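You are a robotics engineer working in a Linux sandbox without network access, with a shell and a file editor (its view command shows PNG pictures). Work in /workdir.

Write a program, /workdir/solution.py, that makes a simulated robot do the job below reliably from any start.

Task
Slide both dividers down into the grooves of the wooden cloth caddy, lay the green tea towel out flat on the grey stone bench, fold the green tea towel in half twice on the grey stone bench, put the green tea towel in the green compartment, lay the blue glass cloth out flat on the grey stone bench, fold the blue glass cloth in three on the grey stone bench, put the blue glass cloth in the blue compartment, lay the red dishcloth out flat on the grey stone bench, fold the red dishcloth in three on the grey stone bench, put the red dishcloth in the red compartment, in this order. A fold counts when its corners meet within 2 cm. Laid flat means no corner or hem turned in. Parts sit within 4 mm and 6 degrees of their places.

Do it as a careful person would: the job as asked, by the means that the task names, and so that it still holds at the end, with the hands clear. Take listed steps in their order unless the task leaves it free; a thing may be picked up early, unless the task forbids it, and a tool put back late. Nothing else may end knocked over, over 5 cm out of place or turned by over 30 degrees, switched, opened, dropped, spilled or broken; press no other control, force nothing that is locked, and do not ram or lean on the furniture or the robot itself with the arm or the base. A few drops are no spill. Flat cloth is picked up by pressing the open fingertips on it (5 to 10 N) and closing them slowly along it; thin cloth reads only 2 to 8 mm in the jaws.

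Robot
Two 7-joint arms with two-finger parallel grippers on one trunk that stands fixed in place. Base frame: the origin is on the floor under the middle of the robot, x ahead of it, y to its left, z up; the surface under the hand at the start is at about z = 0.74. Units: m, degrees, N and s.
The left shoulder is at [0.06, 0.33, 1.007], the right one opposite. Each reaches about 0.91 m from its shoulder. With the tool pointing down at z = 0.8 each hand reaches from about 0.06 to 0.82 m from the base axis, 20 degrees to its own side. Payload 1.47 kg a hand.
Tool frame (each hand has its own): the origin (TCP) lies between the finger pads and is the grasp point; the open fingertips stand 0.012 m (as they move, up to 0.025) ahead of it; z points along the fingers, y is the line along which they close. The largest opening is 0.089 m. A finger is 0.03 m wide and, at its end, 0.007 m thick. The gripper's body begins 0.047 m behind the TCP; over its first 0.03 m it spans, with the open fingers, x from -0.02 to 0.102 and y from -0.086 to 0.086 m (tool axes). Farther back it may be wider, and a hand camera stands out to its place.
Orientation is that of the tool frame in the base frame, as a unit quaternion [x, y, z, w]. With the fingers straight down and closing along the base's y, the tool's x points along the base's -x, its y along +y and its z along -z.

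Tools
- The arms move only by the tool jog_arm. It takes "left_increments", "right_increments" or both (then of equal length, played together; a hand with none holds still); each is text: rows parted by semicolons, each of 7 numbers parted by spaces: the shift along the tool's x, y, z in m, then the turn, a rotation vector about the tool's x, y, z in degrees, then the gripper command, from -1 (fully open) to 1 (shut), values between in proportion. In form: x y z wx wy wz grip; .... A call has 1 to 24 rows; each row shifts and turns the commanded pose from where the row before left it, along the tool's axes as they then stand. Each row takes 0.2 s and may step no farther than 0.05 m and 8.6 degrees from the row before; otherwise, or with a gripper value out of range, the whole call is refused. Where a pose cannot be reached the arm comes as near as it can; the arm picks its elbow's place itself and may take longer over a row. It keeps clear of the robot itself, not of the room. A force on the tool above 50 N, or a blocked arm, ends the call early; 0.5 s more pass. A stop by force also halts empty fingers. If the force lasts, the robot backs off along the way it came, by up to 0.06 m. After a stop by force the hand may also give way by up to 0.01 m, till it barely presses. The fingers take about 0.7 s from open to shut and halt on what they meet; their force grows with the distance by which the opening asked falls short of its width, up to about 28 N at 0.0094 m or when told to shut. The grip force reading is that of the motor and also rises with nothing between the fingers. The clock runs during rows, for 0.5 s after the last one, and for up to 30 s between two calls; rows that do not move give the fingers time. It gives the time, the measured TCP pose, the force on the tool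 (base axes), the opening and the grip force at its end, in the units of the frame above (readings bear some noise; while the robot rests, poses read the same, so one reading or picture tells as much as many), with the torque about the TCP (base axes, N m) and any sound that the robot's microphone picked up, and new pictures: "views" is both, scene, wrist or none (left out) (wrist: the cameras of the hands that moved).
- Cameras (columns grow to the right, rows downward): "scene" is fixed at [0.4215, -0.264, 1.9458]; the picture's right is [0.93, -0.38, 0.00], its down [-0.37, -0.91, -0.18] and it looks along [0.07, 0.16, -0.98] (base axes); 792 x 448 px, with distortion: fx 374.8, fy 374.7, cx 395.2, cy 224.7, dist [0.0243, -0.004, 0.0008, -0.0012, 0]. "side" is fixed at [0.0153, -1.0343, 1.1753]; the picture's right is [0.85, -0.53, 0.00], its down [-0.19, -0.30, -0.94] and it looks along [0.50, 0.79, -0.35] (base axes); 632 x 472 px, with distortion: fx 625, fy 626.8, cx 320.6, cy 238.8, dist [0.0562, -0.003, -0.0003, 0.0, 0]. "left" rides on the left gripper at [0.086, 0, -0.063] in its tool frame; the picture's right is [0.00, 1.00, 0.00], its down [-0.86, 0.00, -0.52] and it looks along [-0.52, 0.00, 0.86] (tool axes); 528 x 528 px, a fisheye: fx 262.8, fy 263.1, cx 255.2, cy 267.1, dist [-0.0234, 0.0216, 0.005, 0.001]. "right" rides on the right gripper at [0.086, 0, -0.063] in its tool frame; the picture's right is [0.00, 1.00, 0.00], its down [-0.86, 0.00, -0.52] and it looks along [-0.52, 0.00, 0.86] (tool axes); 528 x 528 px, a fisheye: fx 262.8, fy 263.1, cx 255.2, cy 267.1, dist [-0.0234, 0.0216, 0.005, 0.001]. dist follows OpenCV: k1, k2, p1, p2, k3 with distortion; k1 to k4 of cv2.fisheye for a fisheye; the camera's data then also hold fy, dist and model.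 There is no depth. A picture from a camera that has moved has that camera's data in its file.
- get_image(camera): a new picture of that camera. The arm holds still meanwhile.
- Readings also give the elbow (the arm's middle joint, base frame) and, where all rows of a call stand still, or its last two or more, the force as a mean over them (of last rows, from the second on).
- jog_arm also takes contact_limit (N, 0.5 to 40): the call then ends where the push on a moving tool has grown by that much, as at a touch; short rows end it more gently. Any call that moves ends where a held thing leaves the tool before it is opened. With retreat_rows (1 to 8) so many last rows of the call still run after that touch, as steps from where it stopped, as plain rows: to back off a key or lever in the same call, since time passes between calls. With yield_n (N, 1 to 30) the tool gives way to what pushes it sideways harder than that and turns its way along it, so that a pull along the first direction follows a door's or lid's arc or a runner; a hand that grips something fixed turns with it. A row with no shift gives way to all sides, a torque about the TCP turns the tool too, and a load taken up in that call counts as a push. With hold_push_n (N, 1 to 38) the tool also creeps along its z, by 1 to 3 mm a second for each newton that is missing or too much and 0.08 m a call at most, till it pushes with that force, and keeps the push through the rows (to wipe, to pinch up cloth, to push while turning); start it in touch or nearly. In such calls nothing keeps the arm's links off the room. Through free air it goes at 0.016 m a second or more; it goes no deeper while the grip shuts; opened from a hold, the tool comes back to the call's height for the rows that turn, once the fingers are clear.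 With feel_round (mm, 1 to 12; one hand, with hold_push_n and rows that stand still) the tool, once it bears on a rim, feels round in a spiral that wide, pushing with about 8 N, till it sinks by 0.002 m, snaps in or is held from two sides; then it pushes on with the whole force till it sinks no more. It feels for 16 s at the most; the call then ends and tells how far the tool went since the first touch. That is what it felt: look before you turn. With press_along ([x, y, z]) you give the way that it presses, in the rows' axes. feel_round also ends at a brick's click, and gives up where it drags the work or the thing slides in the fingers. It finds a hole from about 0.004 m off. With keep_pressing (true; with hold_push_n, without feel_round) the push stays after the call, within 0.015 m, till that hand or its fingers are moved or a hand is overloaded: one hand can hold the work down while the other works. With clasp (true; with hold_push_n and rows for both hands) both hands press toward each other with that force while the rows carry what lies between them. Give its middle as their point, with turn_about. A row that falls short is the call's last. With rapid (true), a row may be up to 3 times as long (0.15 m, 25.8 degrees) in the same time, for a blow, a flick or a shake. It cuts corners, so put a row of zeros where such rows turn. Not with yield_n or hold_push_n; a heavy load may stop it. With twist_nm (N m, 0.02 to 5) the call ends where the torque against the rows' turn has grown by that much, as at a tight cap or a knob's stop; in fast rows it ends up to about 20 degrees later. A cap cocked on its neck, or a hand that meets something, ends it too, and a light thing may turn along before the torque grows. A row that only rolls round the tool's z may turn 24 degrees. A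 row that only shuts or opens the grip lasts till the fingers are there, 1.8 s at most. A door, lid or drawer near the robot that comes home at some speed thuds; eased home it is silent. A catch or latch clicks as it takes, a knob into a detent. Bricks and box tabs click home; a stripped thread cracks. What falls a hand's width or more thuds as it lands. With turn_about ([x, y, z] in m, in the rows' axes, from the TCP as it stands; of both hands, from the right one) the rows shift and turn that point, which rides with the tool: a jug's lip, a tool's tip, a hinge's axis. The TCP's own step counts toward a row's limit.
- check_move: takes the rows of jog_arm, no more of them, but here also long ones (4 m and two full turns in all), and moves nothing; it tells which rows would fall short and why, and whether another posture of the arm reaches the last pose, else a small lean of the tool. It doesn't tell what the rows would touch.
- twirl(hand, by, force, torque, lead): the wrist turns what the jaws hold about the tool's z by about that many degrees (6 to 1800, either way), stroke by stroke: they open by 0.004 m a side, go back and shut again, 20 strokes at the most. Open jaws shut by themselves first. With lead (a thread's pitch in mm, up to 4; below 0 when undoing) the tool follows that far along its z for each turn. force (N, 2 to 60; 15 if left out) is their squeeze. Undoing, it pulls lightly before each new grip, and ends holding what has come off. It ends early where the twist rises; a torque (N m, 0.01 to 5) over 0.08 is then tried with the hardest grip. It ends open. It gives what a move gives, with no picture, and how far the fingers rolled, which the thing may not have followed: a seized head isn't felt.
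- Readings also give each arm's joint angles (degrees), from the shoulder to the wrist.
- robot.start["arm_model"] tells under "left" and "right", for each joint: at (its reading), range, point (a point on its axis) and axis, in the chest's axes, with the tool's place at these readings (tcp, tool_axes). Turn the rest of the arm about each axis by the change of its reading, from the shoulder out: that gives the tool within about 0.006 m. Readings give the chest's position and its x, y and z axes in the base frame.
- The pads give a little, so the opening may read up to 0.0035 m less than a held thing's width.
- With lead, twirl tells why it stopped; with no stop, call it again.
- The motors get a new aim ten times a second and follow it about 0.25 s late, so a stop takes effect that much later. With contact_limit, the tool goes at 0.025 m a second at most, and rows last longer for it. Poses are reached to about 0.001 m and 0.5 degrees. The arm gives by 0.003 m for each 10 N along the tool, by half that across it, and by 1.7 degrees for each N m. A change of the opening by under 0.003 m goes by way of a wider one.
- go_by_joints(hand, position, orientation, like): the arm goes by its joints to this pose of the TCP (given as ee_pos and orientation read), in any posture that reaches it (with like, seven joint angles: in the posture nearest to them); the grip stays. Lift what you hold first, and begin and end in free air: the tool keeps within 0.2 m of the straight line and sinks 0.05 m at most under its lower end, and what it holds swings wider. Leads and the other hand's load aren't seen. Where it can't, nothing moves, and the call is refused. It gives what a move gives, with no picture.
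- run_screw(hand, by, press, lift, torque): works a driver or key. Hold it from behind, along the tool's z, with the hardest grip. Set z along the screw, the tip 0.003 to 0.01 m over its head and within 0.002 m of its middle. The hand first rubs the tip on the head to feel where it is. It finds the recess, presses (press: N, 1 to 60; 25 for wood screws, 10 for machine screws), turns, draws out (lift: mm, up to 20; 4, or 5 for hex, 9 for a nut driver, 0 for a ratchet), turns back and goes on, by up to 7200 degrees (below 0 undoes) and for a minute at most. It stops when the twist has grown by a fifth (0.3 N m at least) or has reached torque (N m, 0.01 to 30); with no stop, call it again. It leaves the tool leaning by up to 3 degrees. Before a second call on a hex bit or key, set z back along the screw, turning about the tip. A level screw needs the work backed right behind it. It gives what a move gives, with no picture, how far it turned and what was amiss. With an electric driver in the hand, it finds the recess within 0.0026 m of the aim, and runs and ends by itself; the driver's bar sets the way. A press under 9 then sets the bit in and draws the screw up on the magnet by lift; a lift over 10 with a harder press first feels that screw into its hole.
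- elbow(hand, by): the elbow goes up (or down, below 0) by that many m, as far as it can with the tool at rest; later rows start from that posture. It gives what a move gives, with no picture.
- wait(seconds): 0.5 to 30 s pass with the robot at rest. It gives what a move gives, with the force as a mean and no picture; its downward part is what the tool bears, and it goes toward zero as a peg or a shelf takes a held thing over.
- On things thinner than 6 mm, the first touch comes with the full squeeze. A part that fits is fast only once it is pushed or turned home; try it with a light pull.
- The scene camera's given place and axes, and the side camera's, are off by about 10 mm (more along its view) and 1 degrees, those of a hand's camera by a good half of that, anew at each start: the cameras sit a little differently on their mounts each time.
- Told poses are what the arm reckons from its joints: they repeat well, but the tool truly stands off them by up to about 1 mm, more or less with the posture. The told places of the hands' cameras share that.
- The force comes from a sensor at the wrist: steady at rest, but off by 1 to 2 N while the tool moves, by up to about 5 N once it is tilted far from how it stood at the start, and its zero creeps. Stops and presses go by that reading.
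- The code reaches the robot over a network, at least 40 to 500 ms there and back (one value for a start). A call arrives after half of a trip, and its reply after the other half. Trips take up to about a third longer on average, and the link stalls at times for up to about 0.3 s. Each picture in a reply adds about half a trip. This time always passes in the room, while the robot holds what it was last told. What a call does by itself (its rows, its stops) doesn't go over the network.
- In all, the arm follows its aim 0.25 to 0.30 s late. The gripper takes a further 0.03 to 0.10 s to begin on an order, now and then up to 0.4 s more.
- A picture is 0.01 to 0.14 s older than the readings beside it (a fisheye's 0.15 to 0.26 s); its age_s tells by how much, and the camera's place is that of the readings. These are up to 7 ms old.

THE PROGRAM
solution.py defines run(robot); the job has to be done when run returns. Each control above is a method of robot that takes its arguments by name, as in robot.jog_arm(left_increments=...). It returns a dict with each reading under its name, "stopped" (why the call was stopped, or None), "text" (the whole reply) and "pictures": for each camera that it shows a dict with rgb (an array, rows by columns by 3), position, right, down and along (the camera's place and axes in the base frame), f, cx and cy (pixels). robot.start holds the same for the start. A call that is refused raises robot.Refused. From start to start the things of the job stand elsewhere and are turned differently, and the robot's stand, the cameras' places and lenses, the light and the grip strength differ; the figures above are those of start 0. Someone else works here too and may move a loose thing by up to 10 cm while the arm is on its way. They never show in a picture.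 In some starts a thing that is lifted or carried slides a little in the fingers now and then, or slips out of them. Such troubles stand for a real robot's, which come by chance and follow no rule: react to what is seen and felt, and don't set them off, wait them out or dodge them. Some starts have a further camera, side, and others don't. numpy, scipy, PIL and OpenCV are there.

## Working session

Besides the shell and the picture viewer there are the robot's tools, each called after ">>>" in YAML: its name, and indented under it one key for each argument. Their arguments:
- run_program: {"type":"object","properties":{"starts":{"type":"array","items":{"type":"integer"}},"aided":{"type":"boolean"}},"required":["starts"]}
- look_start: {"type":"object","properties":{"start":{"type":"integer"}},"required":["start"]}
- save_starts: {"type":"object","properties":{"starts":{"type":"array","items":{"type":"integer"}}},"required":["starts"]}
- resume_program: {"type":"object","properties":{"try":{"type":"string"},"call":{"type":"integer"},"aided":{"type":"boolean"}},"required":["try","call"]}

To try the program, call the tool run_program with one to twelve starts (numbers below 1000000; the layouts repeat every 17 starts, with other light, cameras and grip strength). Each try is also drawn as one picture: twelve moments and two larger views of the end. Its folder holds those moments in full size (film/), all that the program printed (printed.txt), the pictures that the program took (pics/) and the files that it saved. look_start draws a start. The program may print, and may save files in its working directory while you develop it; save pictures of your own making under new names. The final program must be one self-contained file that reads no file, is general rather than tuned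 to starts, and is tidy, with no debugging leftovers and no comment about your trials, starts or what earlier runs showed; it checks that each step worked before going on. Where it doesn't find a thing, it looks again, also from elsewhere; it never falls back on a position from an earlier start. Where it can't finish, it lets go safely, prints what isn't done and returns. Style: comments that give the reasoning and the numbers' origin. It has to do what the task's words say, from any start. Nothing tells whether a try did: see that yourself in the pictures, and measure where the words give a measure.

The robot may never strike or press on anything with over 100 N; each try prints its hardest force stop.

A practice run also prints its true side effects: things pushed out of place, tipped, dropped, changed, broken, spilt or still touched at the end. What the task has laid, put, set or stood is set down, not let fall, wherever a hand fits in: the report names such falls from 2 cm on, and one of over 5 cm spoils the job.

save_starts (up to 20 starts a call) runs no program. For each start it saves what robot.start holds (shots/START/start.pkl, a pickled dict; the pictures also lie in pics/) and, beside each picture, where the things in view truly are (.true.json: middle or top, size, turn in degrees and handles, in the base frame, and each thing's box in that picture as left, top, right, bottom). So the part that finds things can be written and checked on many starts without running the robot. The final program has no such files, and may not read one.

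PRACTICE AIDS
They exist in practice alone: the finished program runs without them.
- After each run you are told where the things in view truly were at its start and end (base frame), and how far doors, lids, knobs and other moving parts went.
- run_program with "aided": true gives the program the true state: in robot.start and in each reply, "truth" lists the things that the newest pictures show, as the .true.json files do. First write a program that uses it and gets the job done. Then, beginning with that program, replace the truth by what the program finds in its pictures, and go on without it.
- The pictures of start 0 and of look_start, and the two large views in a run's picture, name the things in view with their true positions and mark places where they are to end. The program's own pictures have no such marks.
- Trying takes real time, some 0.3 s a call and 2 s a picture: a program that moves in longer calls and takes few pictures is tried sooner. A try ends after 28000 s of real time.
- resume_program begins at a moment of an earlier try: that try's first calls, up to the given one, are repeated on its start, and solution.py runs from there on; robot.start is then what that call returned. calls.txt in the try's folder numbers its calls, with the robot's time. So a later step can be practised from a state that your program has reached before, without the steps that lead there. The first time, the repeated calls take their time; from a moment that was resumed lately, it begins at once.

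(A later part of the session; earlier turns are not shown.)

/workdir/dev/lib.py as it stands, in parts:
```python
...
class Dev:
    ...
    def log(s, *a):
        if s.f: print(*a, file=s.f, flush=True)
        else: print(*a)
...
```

```bash
cd /workdir/dev; cat src/h_cloth.py e8.py devlog.py build.py lay.py
```

```text
# ---------------------------------------------------------------- laying a cloth flat

class Cloth:
    def __init__(self, work, colour):
        self.work, self.colour = work, colour
        self.long, self.short = CLOTH_SIZE[colour]
        self.diagonal = float(np.hypot(self.long, self.short))
        self.place = np.array([work.front + 0.28, 0.27])

    def see(self):
        w = self.work
        for height in (0.31, 0.34, 0.38):
            outline = find_cloth(w.look_down(self.place, height), self.colour, w)
            if outline is None:
                raise Trouble("the cloth was not found")
            self.place = (outline.rim.min(axis=0) + outline.rim.max(axis=0)) / 2
            if outline.whole:
                break
        return outline

    def lies_open(self, quad):
        """Whether all four hems are out: straight, and as far apart as the cloth is wide and long."""
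        sizes = np.sort([quad.lengths[::2], quad.lengths[1::2]], axis=0)
        return quad.waviness < 0.009 and np.abs(sizes - [[self.short], [self.long]]).max() < 0.02

    def lies_ready(self, quad):
        """Whether it lies with a long hem facing the robot, and where both hands can work on it."""
        w = self.work
        low, high = quad.corners.min(axis=0), quad.corners.max(axis=0)
        return (abs(quad.lengths[1] - self.long) < 0.04 and abs(bearing(quad.sides[0])) < 15 and low[0] > max(w.front + 0.015, 0.29)
                and high[0] < 0.42 + self.short and low[1] > w.lane_right() + 0.015
                and (low[1] + high[1]) / 2 < w.lane_middle(self.long) + 0.035)

    def lay_flat(self):
        best, stalls = 0.0, 0
        for _ in range(12):
            outline = self.see()
            quad, fill = Quad(outline), outline.area / (self.long * self.short)
            stalls, best = (0, fill) if fill > best + 0.05 else (stalls + 1, max(best, fill))
            is_open, ears = self.lies_open(quad), np.flatnonzero(quad.missing > 0.007)
            DEV.state(self, outline, quad, fill, stalls)  #DEV
            try:
                if is_open and self.lies_ready(quad) and not len(ears):
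                    return quad
                if is_open and len(ears) and stalls % 2 == 0:
                    for ear in ears:
                        self.stroke_out(quad.tips[ear])
                elif is_open and not len(ears):
                    self.lay_by_two(outline, quad.tips, False, squaring=True) or self.lay_by_one(outline.tips)
                elif stalls > 3 or not self.lay_by_two(outline, outline.tips, stalls == 2, sideways=stalls % 2 == 1):
                    self.lay_by_one(outline.tips)
                    best = 0.0
            except Trouble as trouble:
                DEV.log("TROUBLE", trouble)  #DEV
                self.work.put_down()
        raise Trouble("it would not lie flat")

    def stroke_out(self, tip):
        """Turn out a dog's ear: one finger holds the cloth down while the other slides off over the corner."""
        w = self.work
        outward = heading(tip.outward)
        hold = Hold(tip.xy - 0.015 * outward, tip.outward + 90, 0.06)
        options = [(cost + w.stretch(hand, pose), hand, pose) for hand in HANDS for cost, pose in w.pinch_poses(hand, hold)[:1]]
        if not options:
            return
        _, hand, end = min(options, key=lambda option: option[0])
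        DEV.log("STROKE", hand, tip.xy)  #DEV
        begin = tip_pose(end.tip - at(0.03 * outward, 0), end.yaw, end.lean)
        w.travel({hand: begin.shifted(UP * 0.05), OTHER[hand]: w.aside(OTHER[hand], tip.xy)}, {hand: begin.shifted(UP * 0.006)})
        w.press({hand: [0] * 4}, 4)
        w.go(hand, end.shifted(w.pose(hand).p - begin.p), speed=0.03, hold_push_n=4)
        w.back_off([hand])

    def take_tip(self, hand, tips):
        """Pinch the likeliest corner that this hand reaches; gives the corner's bearing less the hand's yaw."""
        w = self.work
        options = [(0.12 * cost - tip.trust, pose, tip) for tip in tips
                   if tip.xy[0] > w.front + 0.012 and corner_hold(tip).xy[0] > w.front + 0.025
                   for cost, pose in w.pinch_poses(hand, corner_hold(tip, 45))[:1]]
        if not options:
            return None
        _, pose, tip = min(options, key=lambda option: option[0])
        DEV.log("ONE", hand, tip.xy, round(tip.trust, 2))  #DEV
        w.travel({OTHER[hand]: w.aside(OTHER[hand], tip.xy)})
        w.pinch({hand: pose})
        return tip.outward - pose.yaw

    def lay_by_one(self, tips):
        """Hung from any point and drawn across the lane, a cloth trails one of its own corners."""
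        w = self.work
        offset = self.take_tip("left", tips)
        if offset is None:
            raise Trouble("no edge of the cloth is within reach")
        length, y = self.diagonal - 0.045, w.lane_middle(0.2)
        start = np.array([w.front + 0.09, y])
        end = np.array([w.back - 0.08, min(y + 0.7 * length, w.left_wall - 0.13)])
        end = start + unit(end - start) * min(norm(end - start), length + 0.12)
        here = w.pose("left")
        yaw = min(w.yaws("left", (start + end) / 2, bearing(end - start) - offset + 180 * DEV.flip, 360, -6), key=lambda y: abs(y - here.yaw))
        w.carry({"left": aloft(here.tip[:2] + 0.15 * (start - here.tip[:2]), 0.6 * length, here.yaw + 0.4 * (yaw - here.yaw))},
                {"left": aloft(start, length + 0.04, yaw)})
        w.check_hold(["left"])
        self.place = (start + end) / 2
        w.trail(lambda xy, height: {"left": aloft(xy, height, yaw)}, length, start, end)
        w.let_go(["left"]) if DEV.flip else w.smooth_off(["left"])

    def pair_plan(self, holds, extra_cost=lambda hand, pose: 0.0):
        """(cost, poses) of the cheapest way to take {hand: Hold} with room between the hands, or None."""
        w = self.work
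        options = {h: sorted(((c + extra_cost(h, p), p) for c, p in w.pinch_poses(h, holds[h])), key=lambda x: x[0])[:20] for h in HANDS}
        pairs = sorted(((a + b, {"left": p, "right": q}) for a, p in options["left"] for b, q in options["right"]), key=lambda x: x[0])
        return next(((cost, poses) for cost, poses in pairs[:120] if w.clearance(poses) > 0.004), None)

    def lay_by_two(self, outline, tips, turn_over, sideways=False, squaring=False):
        """Hang the cloth between both hands, draw it taut and lay it down. Tells whether two tips lent themselves to it."""
        w = self.work
        tips = [t for t in tips if t.xy[0] > w.front + 0.008 and corner_hold(t).xy[0] > w.front + 0.022]
        pairs = []
        for left in tips:
            for right in tips:
                line = left.xy - right.xy
                if 0.11 < norm(line) < self.diagonal - 0.05 and abs(wrap(bearing(line) - 90)) < 115:
                    behind = np.mean((outline.inside - right.xy) @ across(unit(line)) < 0)
                    # Best are two own corners with all the cloth on one side of their line.
                    merit = (left.trust + right.trust - 2 * min(behind, 1 - behind) + norm(line) / self.long * (5 if squaring else 0.6)
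                             + (0.5 if squaring else 0.15) * behind + sideways * 0.7 * abs(unit(line)[0]))
                    pairs.append((merit, {"left": left, "right": right}, 1.0 if behind > 0.5 else -1.0))
        plans = []
        for merit, pair, body in sorted(pairs, key=lambda p: -p[0])[:8]:
            turn = wrap(90 - bearing(pair["left"].xy - pair["right"].xy))
            # In the air each corner shall point as it will on the bench.
            turns = {h: turn + np.clip(wrap(bearing([-body, SIDE[h]]) - pair[h].outward - turn), -50, 50) for h in HANDS}
            plan = self.pair_plan({h: corner_hold(pair[h]) for h in HANDS}, lambda h, pose: max(
                abs(pose.yaw + turns[h] - w.middle_yaw(h, [0.45, w.lane_middle(self.long) + SIDE[h] * self.long / 2])) - 140, 0) / 12)
            if plan:
                plans.append((merit - 0.08 * plan[0], plan[1], turns, turn, body, pair))
        if not plans or max(p[0] for p in plans) < 0.9:
            return False
        merit, poses, turns, turn, body, pair = max(plans, key=lambda p: p[0])
        DEV.log("TWO", round(merit, 2), [(t.xy, round(t.trust, 2)) for t in pair.values()], "turn", round(turn), "body", body, "over", turn_over)  #DEV
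        w.pinch(poses)
        held = np.array([w.pose(h).tip[:2] for h in HANDS])
        span = norm(held[0] - held[1]) - 0.012

        def both(centre, height, part=1.0):
            half = heading(90 - turn * (1 - part)) * span / 2
            return {h: aloft(centre + SIDE[h] * half, height, poses[h].yaw + part * turns[h]) for h in HANDS}

        def run(length):
            near = np.clip(w.back - 0.23 - length, w.front + 0.06, max(w.front + 0.06, 0.34))
            ends = np.array([[min(near + length + 0.16, w.back - 0.07), 0], [near, 0]]) + [0, w.lane_middle(self.long)]
            return ends if (body > 0) != turn_over else ends[::-1]

        # A corner leaves the jaws level, so the cloth hangs 45 mm less than it is long.
        length = self.short - 0.045
        origin, start = held.mean(axis=0), run(length)[0]
        w.carry(*(both(origin + part * (start - origin), (length + 0.045) * min(1, 0.25 + 1.2 * part), part)
                  for part in np.linspace(0.1, 1, 6)))
        w.check_hold(HANDS)
        span = max(self.long + 0.01, span + 0.02)
        w.carry(both(start, length + 0.045), contact_limit=3)
        span = norm(w.pose("left").tip - w.pose("right").tip) - 0.008
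        DEV.log("SPAN", round(span + 0.008, 3))  #DEV
        if span < self.long - 0.09 or min(t.trust for t in pair.values()) < 0.5:
            length = self.long - 0.03
        start, end = run(length)
        w.carry(both(start, length + 0.045))
        self.place = (start + 2 * end) / 3
        w.trail(both, length, start, end)
        w.let_go(HANDS) if turn_over else w.smooth_off(HANDS)
        return True

    def park(self, y):
        """Clear the lane: put the cloth on the free bench beyond the tray, with one corner trailing."""
        w = self.work
        for _ in range(4):
            tips = self.see().tips
            if self.take_tip("right", tips) is not None:
                break
            self.lay_by_one(tips)
        else:
            raise Trouble("the right hand does not reach it")
        self.ferry(np.array([w.front + 0.27, y]), np.array([w.front + 0.11, y]), 150)

    def ferry(self, start, end, yaw):
        """Take the cloth that the right hand has pinched over the caddy, and trail it from start to end."""
        w = self.work
        here, length = w.pose("right"), self.diagonal - 0.045
        # Straight up first, so that it drags no neighbour along.
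        lifted = here.tip[:2] + 0.05 * unit(w.shoulder["right"][:2] - here.tip[:2])
        lifted[0] = max(lifted[0], w.front + 0.12)
        w.carry({"right": aloft(lifted, length + 0.02, (here.yaw + yaw) / 2)})
        w.check_hold(["right"])
        w.carry(*({"right": aloft(xy, length + 0.09, yaw)} for xy in (lifted + 0.1 * (start - lifted), start)))
        self.place = (start + end) / 2
        w.trail(lambda xy, height: {"right": aloft(xy, height, yaw)}, length, start, end)
        w.let_go(["right"])
        w.rise("right", 0.95)
def truth(c): return np.array(DEV.cloth(c.colour)["own_corners"])
VARS=[("G",0,0),("G",30,0),("B",0,0),("B",0,80),("B",30,0),("G",30,0)]
def variant(V,corner,go,inward):
    b=unit(go+inward)
    return {"B":Hold(corner+0.022*b,bearing(b),0.036,0),"G":Hold(corner+0.0*go+0.028*inward,bearing(go),0.038,0)}[V]
def arc(w,shifts,lean,yaw,layers=1):
    now={h:w.pose(h) for h in shifts}; way=[]
    for a in np.linspace(0,np.pi,9)[1:]:
        f=(1-np.cos(a))/2
        way.append({h:tip_pose(at(p.tip[:2]+f*shifts[h],BENCH_Z+0.004+f*(0.006*layers+lean/5000)+0.33*norm(shifts[h])*np.sin(a)),p.yaw-f*yaw*SIDE[h]*np.sign(shifts[h][0]),p.lean*(1-f)-unit(shifts[h])*lean*f) for h,p in now.items()})
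    w.carry(*way,speed=0.12); DEV.log("END",{h:w.pose(h).lean.round() for h in shifts}); w.picture("left"); w.let_go(list(shifts),0.03)
def fold2h(w,c,R,L,toR,toL,var):
    V,lean,yaw=var; go=unit(toR-R+toL-L); C0=truth(c); ids=[int(np.linalg.norm(C0[:,:2]-p,axis=1).argmin()) for p in (R,L)]
    poses=c.pair_plan({"right":variant(V,R,go,unit(L-R)),"left":variant(V,L,go,unit(R-L))})[1]; w.pinch(poses)
    less=0.025 if V=="B" else 0.01
    arc(w,{"right":toR-R-less*go,"left":toL-L-less*go},lean,yaw)
    o=c.see(); C=truth(c); ax=np.array([go,across(go)]); rest=[i for i in range(4) if i not in ids]
    err=[np.r_[ax@(C[i,:2]-q[:2]),C[i,2]-.741].dot(1000).round().astype(int).tolist() for i,q in ((ids[0],toR),(ids[1],toL),(rest[0],C0[rest[0]]),(rest[1],C0[rest[1]]))]
    q=Quad(o); DEV.log("RESULT",var,err,(q.lengths*1000).round()); DEV.draw(o,"_"+"".join(map(str,var)),q,str(err[:2]).replace(" ","")); return o,q
def stow(w,c,q):
    k=int(q.lengths.argmax()); centre=q.corners.mean(axis=0); axis=bearing(q.sides[k]-q.sides[k-2])
    pose=w.pinch_poses("right",Hold(centre,axis,0.07 if c.colour=="green" else 0.05,0))[0][1]
    w.travel({"left":w.aside("left",centre)}); w.pinch({"right":pose}); w.carry({"right":aloft(centre,0.15,pose.yaw)},speed=0.1); w.picture("right"); w.picture("scene")
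    goal=w.caddy.to_base([0,COMPARTMENTS[c.colour][0]]); yaw=pose.yaw+wrap(w.caddy.yaw-pose.yaw,180)
    w.carry({"right":aloft(goal,0.15,yaw)},{"right":aloft(goal,0.016,yaw)},speed=0.12); w.smooth_off(["right"])
    w.go("right",w.viewpoint("right",goal,0.2,yaw)); v=w.look("right"); g=Grid(goal-0.17,goal+0.17,0.75,0.001); DEV.img("stowed",v.sample(g.points))
    DEV.log("STOWED",(np.column_stack([w.caddy.to_own(truth(c))-[0,COMPARTMENTS[c.colour][0]],truth(c)[:,2]-.745])*1000).round().astype(int).tolist())
def main(robot):
    w=DEV.work=Hands(robot); w.survey(); L=layout(w); colour=["green","blue","red"][L%3]; DEV.flip=(L//3)%2; DEV.log("STATE layout",L,colour,"flip",DEV.flip)
    for k,other in enumerate(c for c in ("red","blue","green") if c!=colour): DEV.focus=other; Cloth(w,other).park(-1.0+0.2*k)
    DEV.focus=colour; c=Cloth(w,colour)
    if colour=="green":
        NR,FR,FL,NL=c.lay_flat().corners; o,q=fold2h(w,c,FR,FL,NR,NL,VARS[(L//3)%5]); NR,FR,FL,NL=q.corners
        m=(NL+FL)/2; shift=(NR+FR)/2-m; go=unit(shift)
        pose=min(w.pinch_poses("left",Hold(m+0.003*go,bearing(go),0.05,0)),key=lambda o:norm(o[1].lean-20*go))[1]
        w.pinch({"left":pose}); arc(w,{"left":shift-0.01*go},40,0,2)
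        o=c.see(); q=Quad(o); C=truth(c); DEV.log("RESULT2",((C-C.mean(axis=0))*1000).round().astype(int).tolist()); DEV.draw(o,"_q",q)
    else:
        for r in range(3):
            NR,FR,FL,NL=c.lay_flat().corners; o,q=fold2h(w,c,FR,FL,FR+(NR-FR)*2/3,FL+(NL-FL)*2/3,VARS[(L+2*r)%5])
            if r==2 or time.time()-DEV.t0>1100: break
            c.lay_by_two(o,[q.tips[0],q.tips[3]],False)
        NR,FR,FL,NL=q.corners; o,q=fold2h(w,c,NR,NL,FR,FL,VARS[(L+1)%5])
    stow(w,c,q)

# ======== development logger (never in the final build)
import time, pickle, traceback
np.set_printoptions(precision=4, suppress=True, linewidth=200)
class Dev:
    work = None
    def __init__(s): s.f = None
    def open(s, robot):
        s.r = robot; s.start = robot.start; s.Refused = robot.Refused; s.n = 0; s.f = open("log.txt", "w"); s.t0 = time.time()
        s.truth = {}; s.last = robot.start; s.focus = None
        if "arm_model" not in s.start:
            s.start = dict(robot.wait(seconds=0.5)); s.last = s.start
            s.start["arm_model"] = {"left": {"point": [[.06, .33, 0]], "axis": [[0, 0, -1]]}, "right": {"point": [[.06, -.33, 0]], "axis": [[0, 0, 1]]}}
        s.keep(s.start)
    def log(s, *a):
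        if s.f: print(*a, file=s.f, flush=True)
        else: print(*a)
    def img(s, name, rgb):
        if s.f: cv2.imwrite(f"d{s.n:04d}_{name}.jpg", np.ascontiguousarray(np.clip(rgb, 0, 255).astype(np.uint8)[..., ::-1]))
    def keep(s, out):
        seen = {}
        for t in out.get("truth") or []: seen.setdefault(t["name"], []).append(t)
        s.truth.update(seen); s.seen = seen
        for cam, p in (out.get("pictures") or {}).items():
            q = dict(p); q["rgb"] = cv2.imencode(".jpg", p["rgb"][..., ::-1], [cv2.IMWRITE_JPEG_QUALITY, 97, cv2.IMWRITE_JPEG_SAMPLING_FACTOR, cv2.IMWRITE_JPEG_SAMPLING_FACTOR_444])[1]
            pickle.dump({"pic": q, "read": {k: v for k, v in s.last.items() if k not in ("pictures", "text", "truth")}, "truth": seen, "mount": s.work and s.work.mount}, open(f"p{s.n:04d}_{cam}.pkl", "wb"))
    def cloth(s, colour):
        return [t for k, v in s.truth.items() for t in v if k.startswith(colour) and "own_corners" in t][0]
    flip = 0
    def draw(s, o, name="", quad=None, text=""):
        im = np.ascontiguousarray(np.clip(o.rgb * 1.25, 0, 255).astype(np.uint8)); P = lambda p: tuple(int(np.clip(v, -999, 999)) for v in ((np.array(p)[:2] - o.grid.low) / o.grid.cell)[::-1])
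        for t in o.tips: cv2.putText(im, str(int(t.trust * 9.99)), np.array(P(t.xy + 0.014 * heading(t.outward))) + [-4, 4], 0, 0.45, (0, 0, 0))
        if quad:
            for c in quad.corners: cv2.circle(im, P(c), 1, (255, 255, 0), -1)
        if s.truth:
            for c in s.cloth(o.colour)["own_corners"]: cv2.circle(im, P(c), 3, (0, 255, 255), 1)
        cv2.putText(im, text, (2, im.shape[0] - 4), 0, 0.45, (0, 0, 0)); s.img(o.colour + name, im)
    def state(s, c, o, quad, fill, stalls):
        T = s.cloth(c.colour) if s.truth else {"lies_open": None}
        s.log("STATE", s.n, c.colour, "fill", round(fill, 2), "true", T["lies_open"], "stalls", stalls, *(["len", (quad.lengths * 1000).round().astype(int), "wav", round(quad.waviness * 1000), "miss", (quad.missing * 1000).round().astype(int), "open", c.lies_open(quad), "ready", c.lies_ready(quad)] if fill > 0.8 else []))
        s.draw(o, "", quad if fill > 0.8 else None, f"{fill:.2f} {T['lies_open']}")
    def __getattr__(s, name):
        f = getattr(s.r, name)
        def call(**kw):
            t = time.time(); out = f(**kw); s.n += 1
            if "left_ee_pos" in out: s.last = out
            s.keep(out); L = s.last
            k = {a: (b.count(";") + 1 if a.endswith("increments") else b) for a, b in kw.items()}
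            s.log(f"#{s.n} {name} {k} real {time.time()-t:.0f}/{time.time()-s.t0:.0f} sim {L['time_s']}" + (f" STOP {out['stopped']}" if out.get("stopped") else ""))
            for h in HANDS:
                if name != "check_move" and (h + "_increments" in kw or kw.get("hand") == h):
                    s.log("     ", h[0], L[h+"_ee_pos"], "F", L[h+"_contact_force"], "T", L[h+"_wrist_torque"], "gap", L[h+"_finger_gap"], L[h+"_finger_force"], "elb", np.round(L[h+"_elbow"], 2), np.round(L[h+"_joint angles"]).astype(int))
            for line in out["text"].split("\n"):
                if not line.startswith(("left_", "right_", "time_s", "chest", "taken", "stopped", "stops so")) and "joints allow" not in line: s.log("      !", line)
            if out.get("pictures") and s.focus:
                for k, v in s.seen.items():
                    if k.startswith(s.focus) and "own_corners" in v[0]: s.log("      TRUE", v[0]["own_corners"], "open", v[0]["lies_open"], "top", v[0]["top_z"], {a: b for a, b in v[0].items() if a not in ("name", "own_corners", "lies_open", "top_z", "corners")})
            return out
        return call
DEV = Dev()
def run(robot):
    DEV.open(robot)
    try: main(DEV)
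    except Exception:
        DEV.log(traceback.format_exc()); print(traceback.format_exc()[-400:])
import sys,glob,re,os
os.chdir('/workdir/dev')
src="\n\n".join(open(f).read() for f in sorted(glob.glob('src/*.py')))
if '--final' in sys.argv:
    src="\n".join(l for l in src.split("\n") if not l.rstrip().endswith('#DEV'))
else:
    src=src.replace("def run(robot)","def main(robot)")+open('devlog.py').read()+open('lay.py').read()
    open('lib.py','w').write(src)
    if '--lib' in sys.argv: sys.exit()
    for f in sys.argv[1:]: src+="\n"+open(f).read()
compile(src,'solution.py','exec')
open('/workdir/solution.py','w').write(src)
LAY=[[0.546, -0.203, -163.0], [0.595, -0.265, 76.0], [0.461, -0.295, 90.0], [0.539, -0.272, -99.0], [0.514, -0.204, -96.0], [0.522, -0.198, 106.0], [0.544, -0.365, -95.0], [0.525, -0.223, 73.0], [0.544, -0.26, -95.0], [0.573, -0.252, 100.0], [0.528, -0.267, -91.0], [0.618, -0.291, -90.0], [0.474, -0.321, -97.0], [0.588, -0.175, -94.0], [0.495, -0.319, -84.0], [0.64, -0.311, -82.0], [0.418, -0.272, -179.0]]
def layout(w): return int(np.argmin([w.caddy.apart(Frame(*l)) for l in LAY]))
```

```bash
cd /workdir/dev; cat mont.py; for s in 52 53 54 55 56 57 58 59 60; do echo $s $(ls ../runs/013_start$s/d*.jpg | wc -l); done; python3 mont.py 6 300 ../runs/013_start53/d*.jpg; grep -E "STATE|ONE|TWO|SPAN|STROKE|RESULT|TROUBLE" ../runs/013_start53/log.txt | uniq | cut -c1-200
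```

```text
import sys,cv2,numpy as np
def mont(ims,cols,w=None,out='/tmp/m.png',labels=None):
    ims=[cv2.imread(i) if isinstance(i,str) else i for i in ims]
    w=w or max(i.shape[1] for i in ims)
    ims=[cv2.resize(i,(w,int(i.shape[0]*w/i.shape[1])),interpolation=cv2.INTER_AREA if w<i.shape[1] else cv2.INTER_CUBIC) for i in ims]
    if labels:
        for i,l in zip(ims,labels): cv2.putText(i,l,(3,14),0,0.45,(0,255,255),1)
    rows=[]
    for r in range(0,len(ims),cols):
        rr=ims[r:r+cols]; h=max(i.shape[0] for i in rr)
        row=np.zeros((h,w*cols,3),np.uint8)
        for k,i in enumerate(rr): row[:i.shape[0],k*w:(k+1)*w]=i
        rows.append(row)
    cv2.imwrite(out,np.vstack(rows))
if __name__=='__main__':
    mont(sys.argv[3:],int(sys.argv[1]),int(sys.argv[2]),labels=[a.split('/')[-1] for a in sys.argv[3:]])
52 12
53 19
54 12
55 12
56 12
57 12
58 22
59 12
60 12
STATE layout 2 red flip 0
ONE right [0.2952 0.1321] 0.79
ONE right [0.6559 0.1916] 0.56
STATE 50 red fill 0.4 true 0.4 stalls 0
TWO 1.76 [(array([0.4903, 0.3518]), np.float64(0.71)), (array([0.3457, 0.2604]), np.float64(0.75))] turn 58 body 1.0 over False
SPAN 0.155
STATE 66 red fill 0.89 true 0.87 stalls 0 len [237 246 209 214] wav 12 miss [3 5 7 1] open False ready False
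TWO 2.18 [(array([0.5156, 0.2032]), np.float64(0.77)), (array([0.3005, 0.141 ]), np.float64(0.73))] turn 74 body 1.0 over False
SPAN 0.191
STATE 80 red fill 0.94 true 0.91 stalls 0 len [233 243 231 221] wav 6 miss [3 7 6 4] open True ready True
RESULT ('B', 0, 0) [[-20, 1, 13], [-21, 2, 10], [-27, -18, 0], [9, -12, 4]] [120. 246. 116. 232.]
TWO 2.71 [(array([0.3558, 0.1536]), 1.0), (array([ 0.3176, -0.0753]), 1.0)] turn 9 body 1.0 over False
SPAN 0.19
STATE 107 red fill 0.96 true 0.93 stalls 0 len [243 244 228 221] wav 10 miss [4 4 4 3] open False ready True
TWO 2.25 [(array([0.5558, 0.1344]), np.float64(0.76)), (array([0.316 , 0.1443]), np.float64(0.84))] turn 92 body 1.0 over False
SPAN 0.187
STATE 121 red fill 0.96 true 0.93 stalls 1 len [229 244 237 225] wav 6 miss [7 6 3 3] open True ready True
RESULT ('B', 30, 0) [[-33, -12, 14], [-13, 3, 30], [-8, 4, 0], [8, -7, 1]] [135. 248. 117. 237.]
TWO 2.72 [(array([0.3047, 0.1668]), 1.0), (array([ 0.3356, -0.0684]), 1.0)] turn -7 body 1.0 over False
SPAN 0.201
STATE 143 red fill 0.94 true 0.91 stalls 0 len [233 243 232 228] wav 10 miss [ 4 27  4  8] open False ready True
TWO 1.92 [(array([0.3259, 0.1333]), np.float64(0.34)), (array([ 0.3155, -0.0974]), np.float64(0.86))] turn 3 body 1.0 over False
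SPAN 0.189
STATE 155 red fill 0.93 true 0.91 stalls 1 len [235 244 229 219] wav 7 miss [ 5 21  3 13] open False ready True
TWO 2.33 [(array([0.5279, 0.1902]), np.float64(0.79)), (array([0.3203, 0.1413]), np.float64(0.28))] turn 77 body 1.0 over False
SPAN 0.192
STATE 173 red fill 0.91 true 0.88 stalls 2 len [221 245 239 212] wav 7 miss [ 1  0 24  7] open False ready True
TWO 1.99 [(array([ 0.3014, -0.0571]), np.float64(0.45)), (array([ 0.5275, -0.1251]), np.float64(0.83))] turn -73 body 1.0 over True
SPAN 0.21
STATE 189 red fill 0.75 true 0.72 stalls 3
TWO 1.84 [(array([0.5485, 0.1634]), np.float64(0.76)), (array([0.7159, 0.1507]), np.float64(0.22))] turn -86 body -1.0 over False
SPAN 0.155
STATE 203 red fill 0.76 true 0.74 stalls 4
ONE left [0.7342 0.1149] 0.72
STATE 216 red fill 0.46 true 0.45 stalls 0
TWO 1.63 [(array([0.7011, 0.2528]), np.float64(0.98)), (array([0.5363, 0.0608]), np.float64(0.05))] turn 41 body -1.0 over False
SPAN 0.25
STATE 228 red fill 0.45 true 0.44 stalls 1
TWO 2.11 [(array([0.7052, 0.1726]), np.float64(0.96)), (array([0.5814, 0.0086]), np.float64(0.08))] turn 37 body 1.0 over False
SPAN 0.164
STATE 241 red fill 0.8 true 0.78 stalls 0
TWO 1.98 [(array([0.3212, 0.1219]), np.float64(0.95)), (array([0.5349, 0.1121]), np.float64(0.49))] turn -87 body -1.0 over False
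TROUBLE stopped in row 18 (right hand): the held thing left the tool; the commanded pose is now the measured one
STATE 258 red fill 0.22 true 0.22 stalls 1
TWO 1.72 [(array([0.406 , 0.1494]), np.float64(0.94)), (array([0.2804, 0.0804]), np.float64(0.07))] turn 61 body 1.0 over False
SPAN 0.15
STATE 270 red fill 0.3 true 0.31 stalls 2
TWO 1.57 [(array([0.3213, 0.1308]), np.float64(0.95)), (array([ 0.3678, -0.0961]), np.float64(0.29))] turn -12 body 1.0 over True
SPAN 0.23
STATE 283 red fill 0.4 true 0.39 stalls 3
TWO 1.75 [(array([0.7304, 0.1778]), np.float64(0.98)), (array([ 0.6424, -0.0147]), np.float64(0.17))] turn 25 body 1.0 over False
SPAN 0.188
STATE 295 red fill 0.37 true 0.37 stalls 4
ONE left [0.298  0.1281] 0.96
```

View /tmp/m.png

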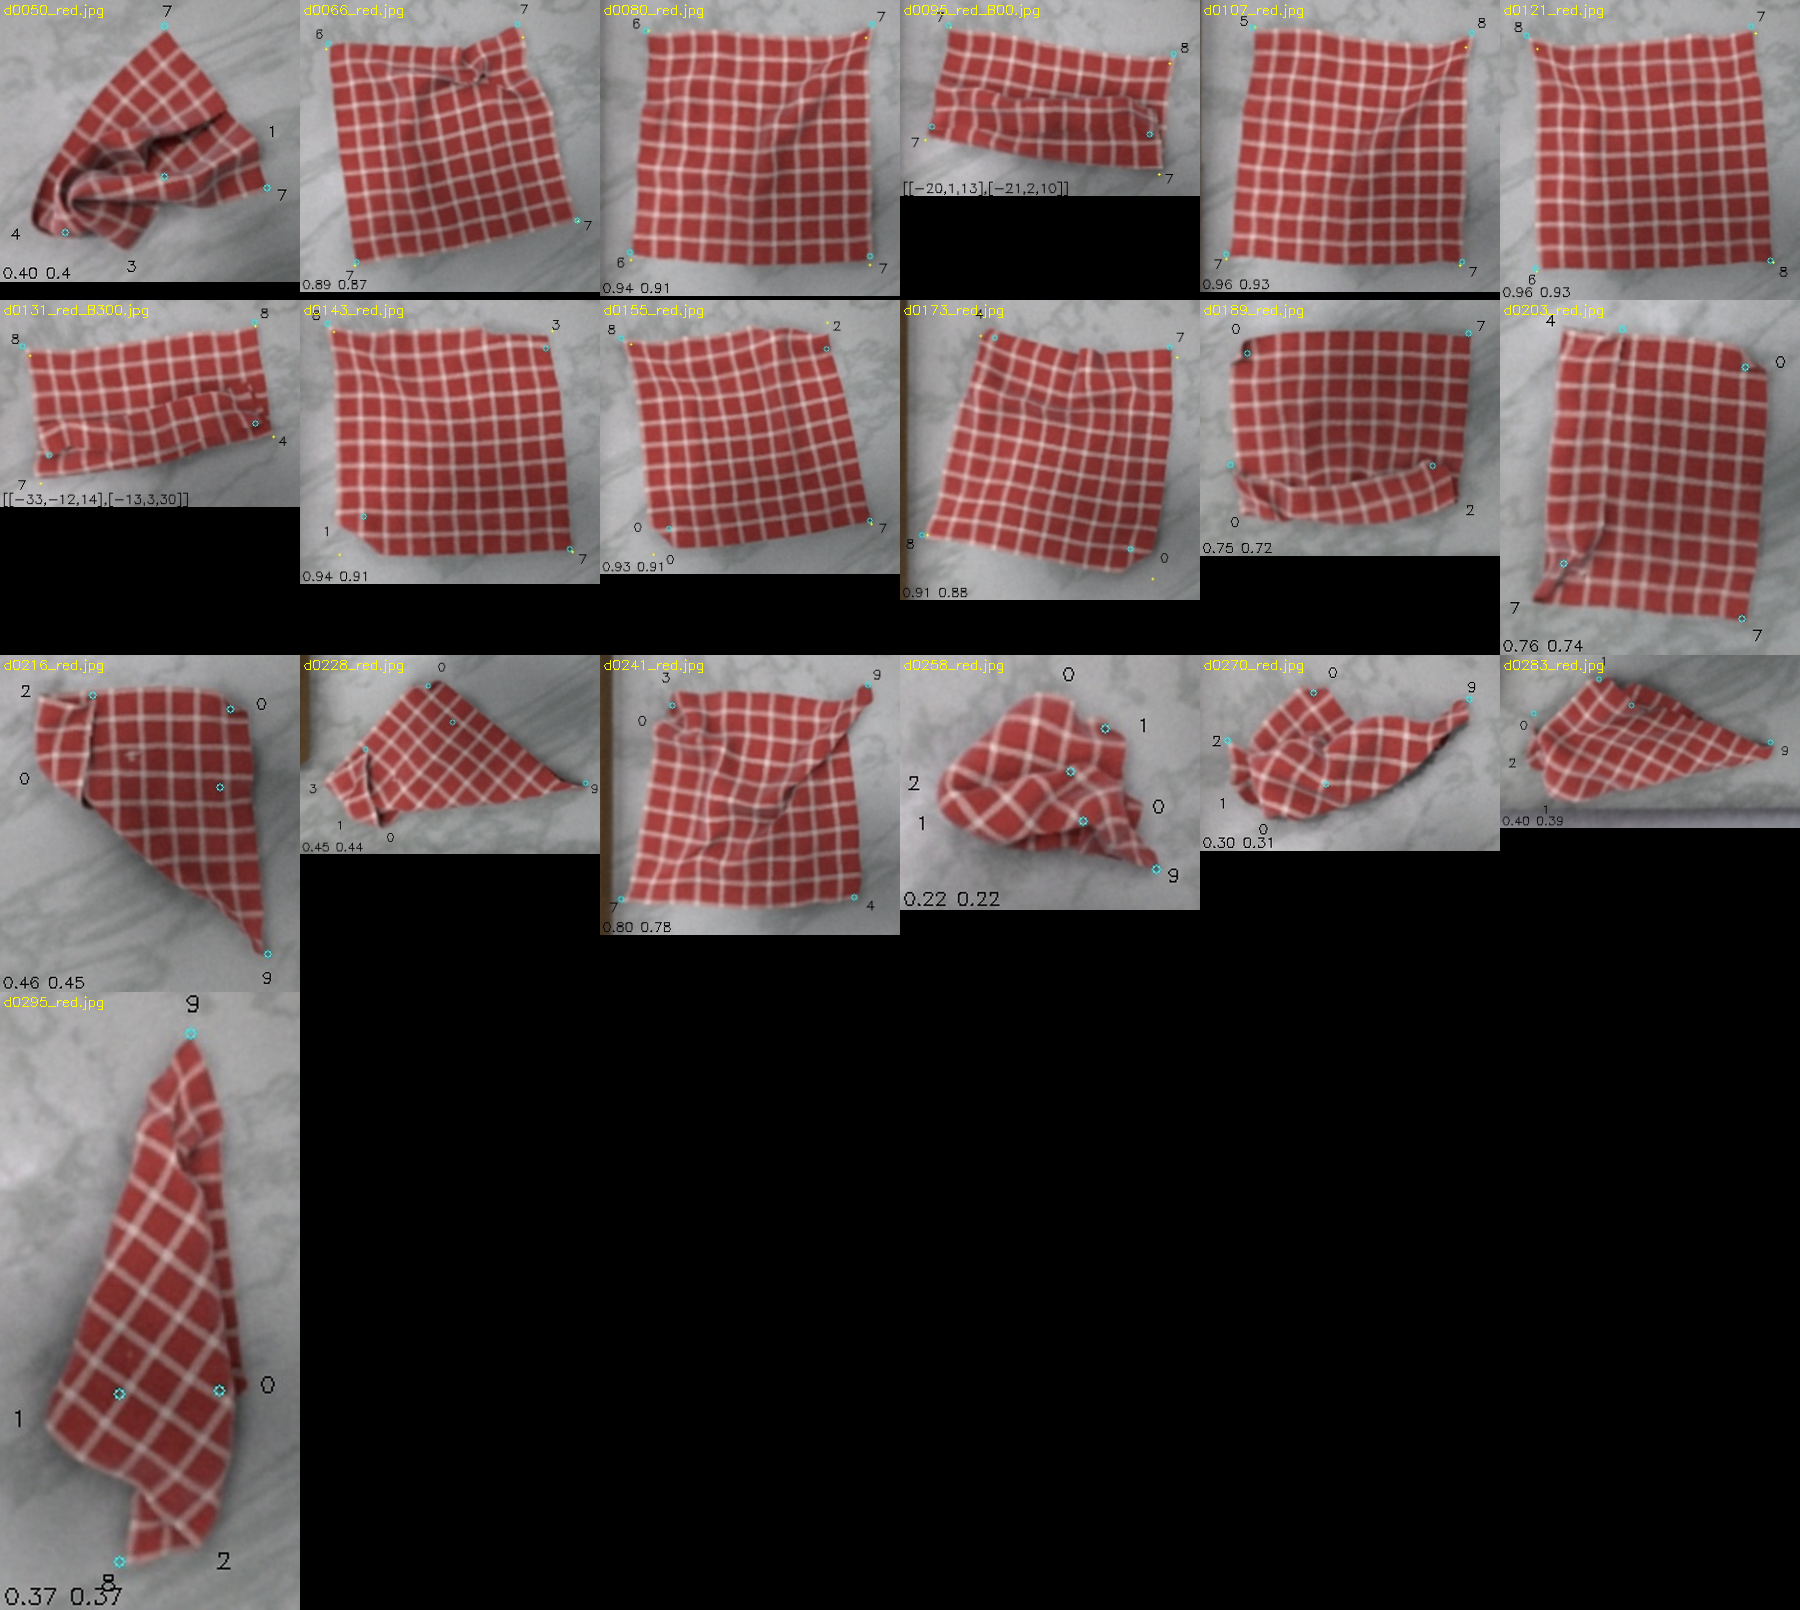

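View /workdir/start0/pics/000_side.png

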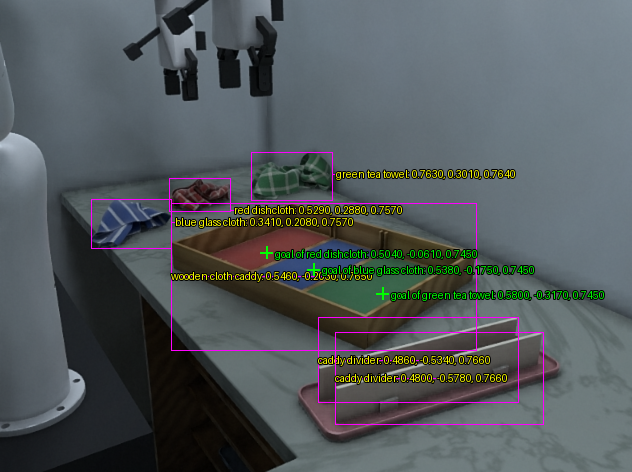

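```bash
cd /workdir/dev; python3 mont.py 8 230 ../runs/013_start58/d*.jpg ../runs/013_start52/d*.jpg; cp /tmp/m.png /tmp/m1.png; python3 mont.py 8 230 ../runs/013_start54/d*.jpg ../runs/013_start57/d*.jpg ../runs/013_start60/d*.jpg; cat > st.sh <<'E'
#!/bin/bash
# st.sh RUN START [pattern]
grep -E "${3:-STATE|ONE|TWO|SPAN|STROKE|RESULT|TROUBLE|Error}" /workdir/runs/$1_start$2/log.txt | sed -E 's/np.float64//g; s/array//g; s/  +/ /g' | uniq | cut -c1-${4:-150}
E
chmod +x st.sh; ./st.sh 013 58 | head -50
```

```text
STATE layout 7 blue flip 0
ONE right [0.4614 0.3531] 0.85
ONE right [0.7167 0.1749] 0.89
STATE 53 blue fill 0.29 true 0.3 stalls 0
ONE left [0.3932 0.2547] 0.82
STATE 64 blue fill 0.47 true 0.47 stalls 0
TWO 2.03 [(([0.6988, 0.3455]), (0.95)), (([0.444 , 0.2314]), (0.88))] turn 66 body 1.0 over False
SPAN 0.249
STATE 76 blue fill 0.42 true 0.4 stalls 1
TWO 2.82 [(([0.4514, 0.1334]), (0.83)), (([0.2753, 0.0064]), (0.94))] turn 54 body -1.0 over False
SPAN 0.181
STATE 88 blue fill 0.38 true 0.39 stalls 2
TWO 2.54 [(([0.4897, 0.2632]), (0.95)), (([0.6938, 0.061 ]), (0.96))] turn -45 body 1.0 over True
SPAN 0.249
STATE 100 blue fill 0.61 true 0.57 stalls 0
TWO 2.44 [(([0.7111, 0.2922]), (0.91)), (([0.5615, 0.1051]), (0.86))] turn 39 body 1.0 over False
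SPAN 0.198
STATE 113 blue fill 0.95 true 0.92 stalls 0 len [240 234 223 235] wav 5 miss [8 6 2 5] open True ready True
STROKE left [0.3221 0.0334]
STATE 119 blue fill 0.98 true 0.96 stalls 1 len [246 235 227 237] wav 6 miss [5 5 2 5] open True ready False
TWO 7.59 [(([0.289, 0.002]), 1.0), (([0.5352, 0.0152]), 1.0)] turn -93 body 1.0 over False
SPAN 0.205
STATE 132 blue fill 0.99 true 0.97 stalls 2 len [232 243 236 241] wav 3 miss [5 2 5 4] open True ready False
TWO 7.51 [(([0.3384, 0.2714]), 1.0), (([0.3066, 0.0325]), 1.0)] turn 8 body 1.0 over False
SPAN 0.198
STATE 144 blue fill 0.97 true 0.96 stalls 3 len [226 244 241 234] wav 5 miss [2 3 6 4] open True ready True
RESULT ('B', 0, 0) [[-31, 1, 18], [-40, 20, 12], [-32, -18, 5], [-4, -7, 2]] [105. 249. 104. 243.]
TWO 2.75 [(([0.3515, 0.2799]), 1.0), (([0.3193, 0.0394]), 1.0)] turn 8 body 1.0 over False
SPAN 0.2
STATE 172 blue fill 0.6 true 0.6 stalls 0
TWO 2.19 [(([0.3327, 0.2719]), (0.83)), (([0.322 , 0.0335]), (0.68))] turn 3 body 1.0 over False
SPAN 0.198
STATE 184 blue fill 0.92 true 0.92 stalls 0 len [217 246 229 228] wav 8 miss [5 3 5 2] open False ready True
TWO 2.39 [(([0.5555, 0.2544]), (0.89)), (([0.5414, 0.0101]), (0.92))] turn 3 body -1.0 over False
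SPAN 0.201
STATE 201 blue fill 0.94 true 0.93 stalls 1 len [227 240 219 244] wav 4 miss [9 1 7 1] open False ready False
TWO 2.65 [(([0.7166, 0.2603]), (0.76)), (([0.4958, 0.2873]), (0.92))] turn 97 body 1.0 over False
SPAN 0.186
STATE 225 blue fill 0.8 true 0.79 stalls 2
TWO 2.37 [(([0.3257, 0.2546]), (0.89)), (([0.3216, 0.0572]), (0.84))] turn 1 body 1.0 over True
SPAN 0.184
STATE 237 blue fill 0.66 true 0.64 stalls 3
TWO 2.52 [(([0.549, 0.06 ]), (0.86)), (([0.6869, 0.0401]), (0.63))] turn -82 body 1.0 over False
TROUBLE the fingers did not catch the cloth
STATE 255 blue fill 0.64 true 0.61 stalls 4
ONE left [0.553 0.2858] 0.88
STATE 267 blue fill 0.33 true 0.33 stalls 0
TWO 1.98 [(([0.6999, 0.3561]), (0.98)), (([0.5054, 0.1836]), (0.87))] turn 48 body -1.0 over False
SPAN 0.245
STATE 279 blue fill 0.64 true 0.64 stalls 0
```

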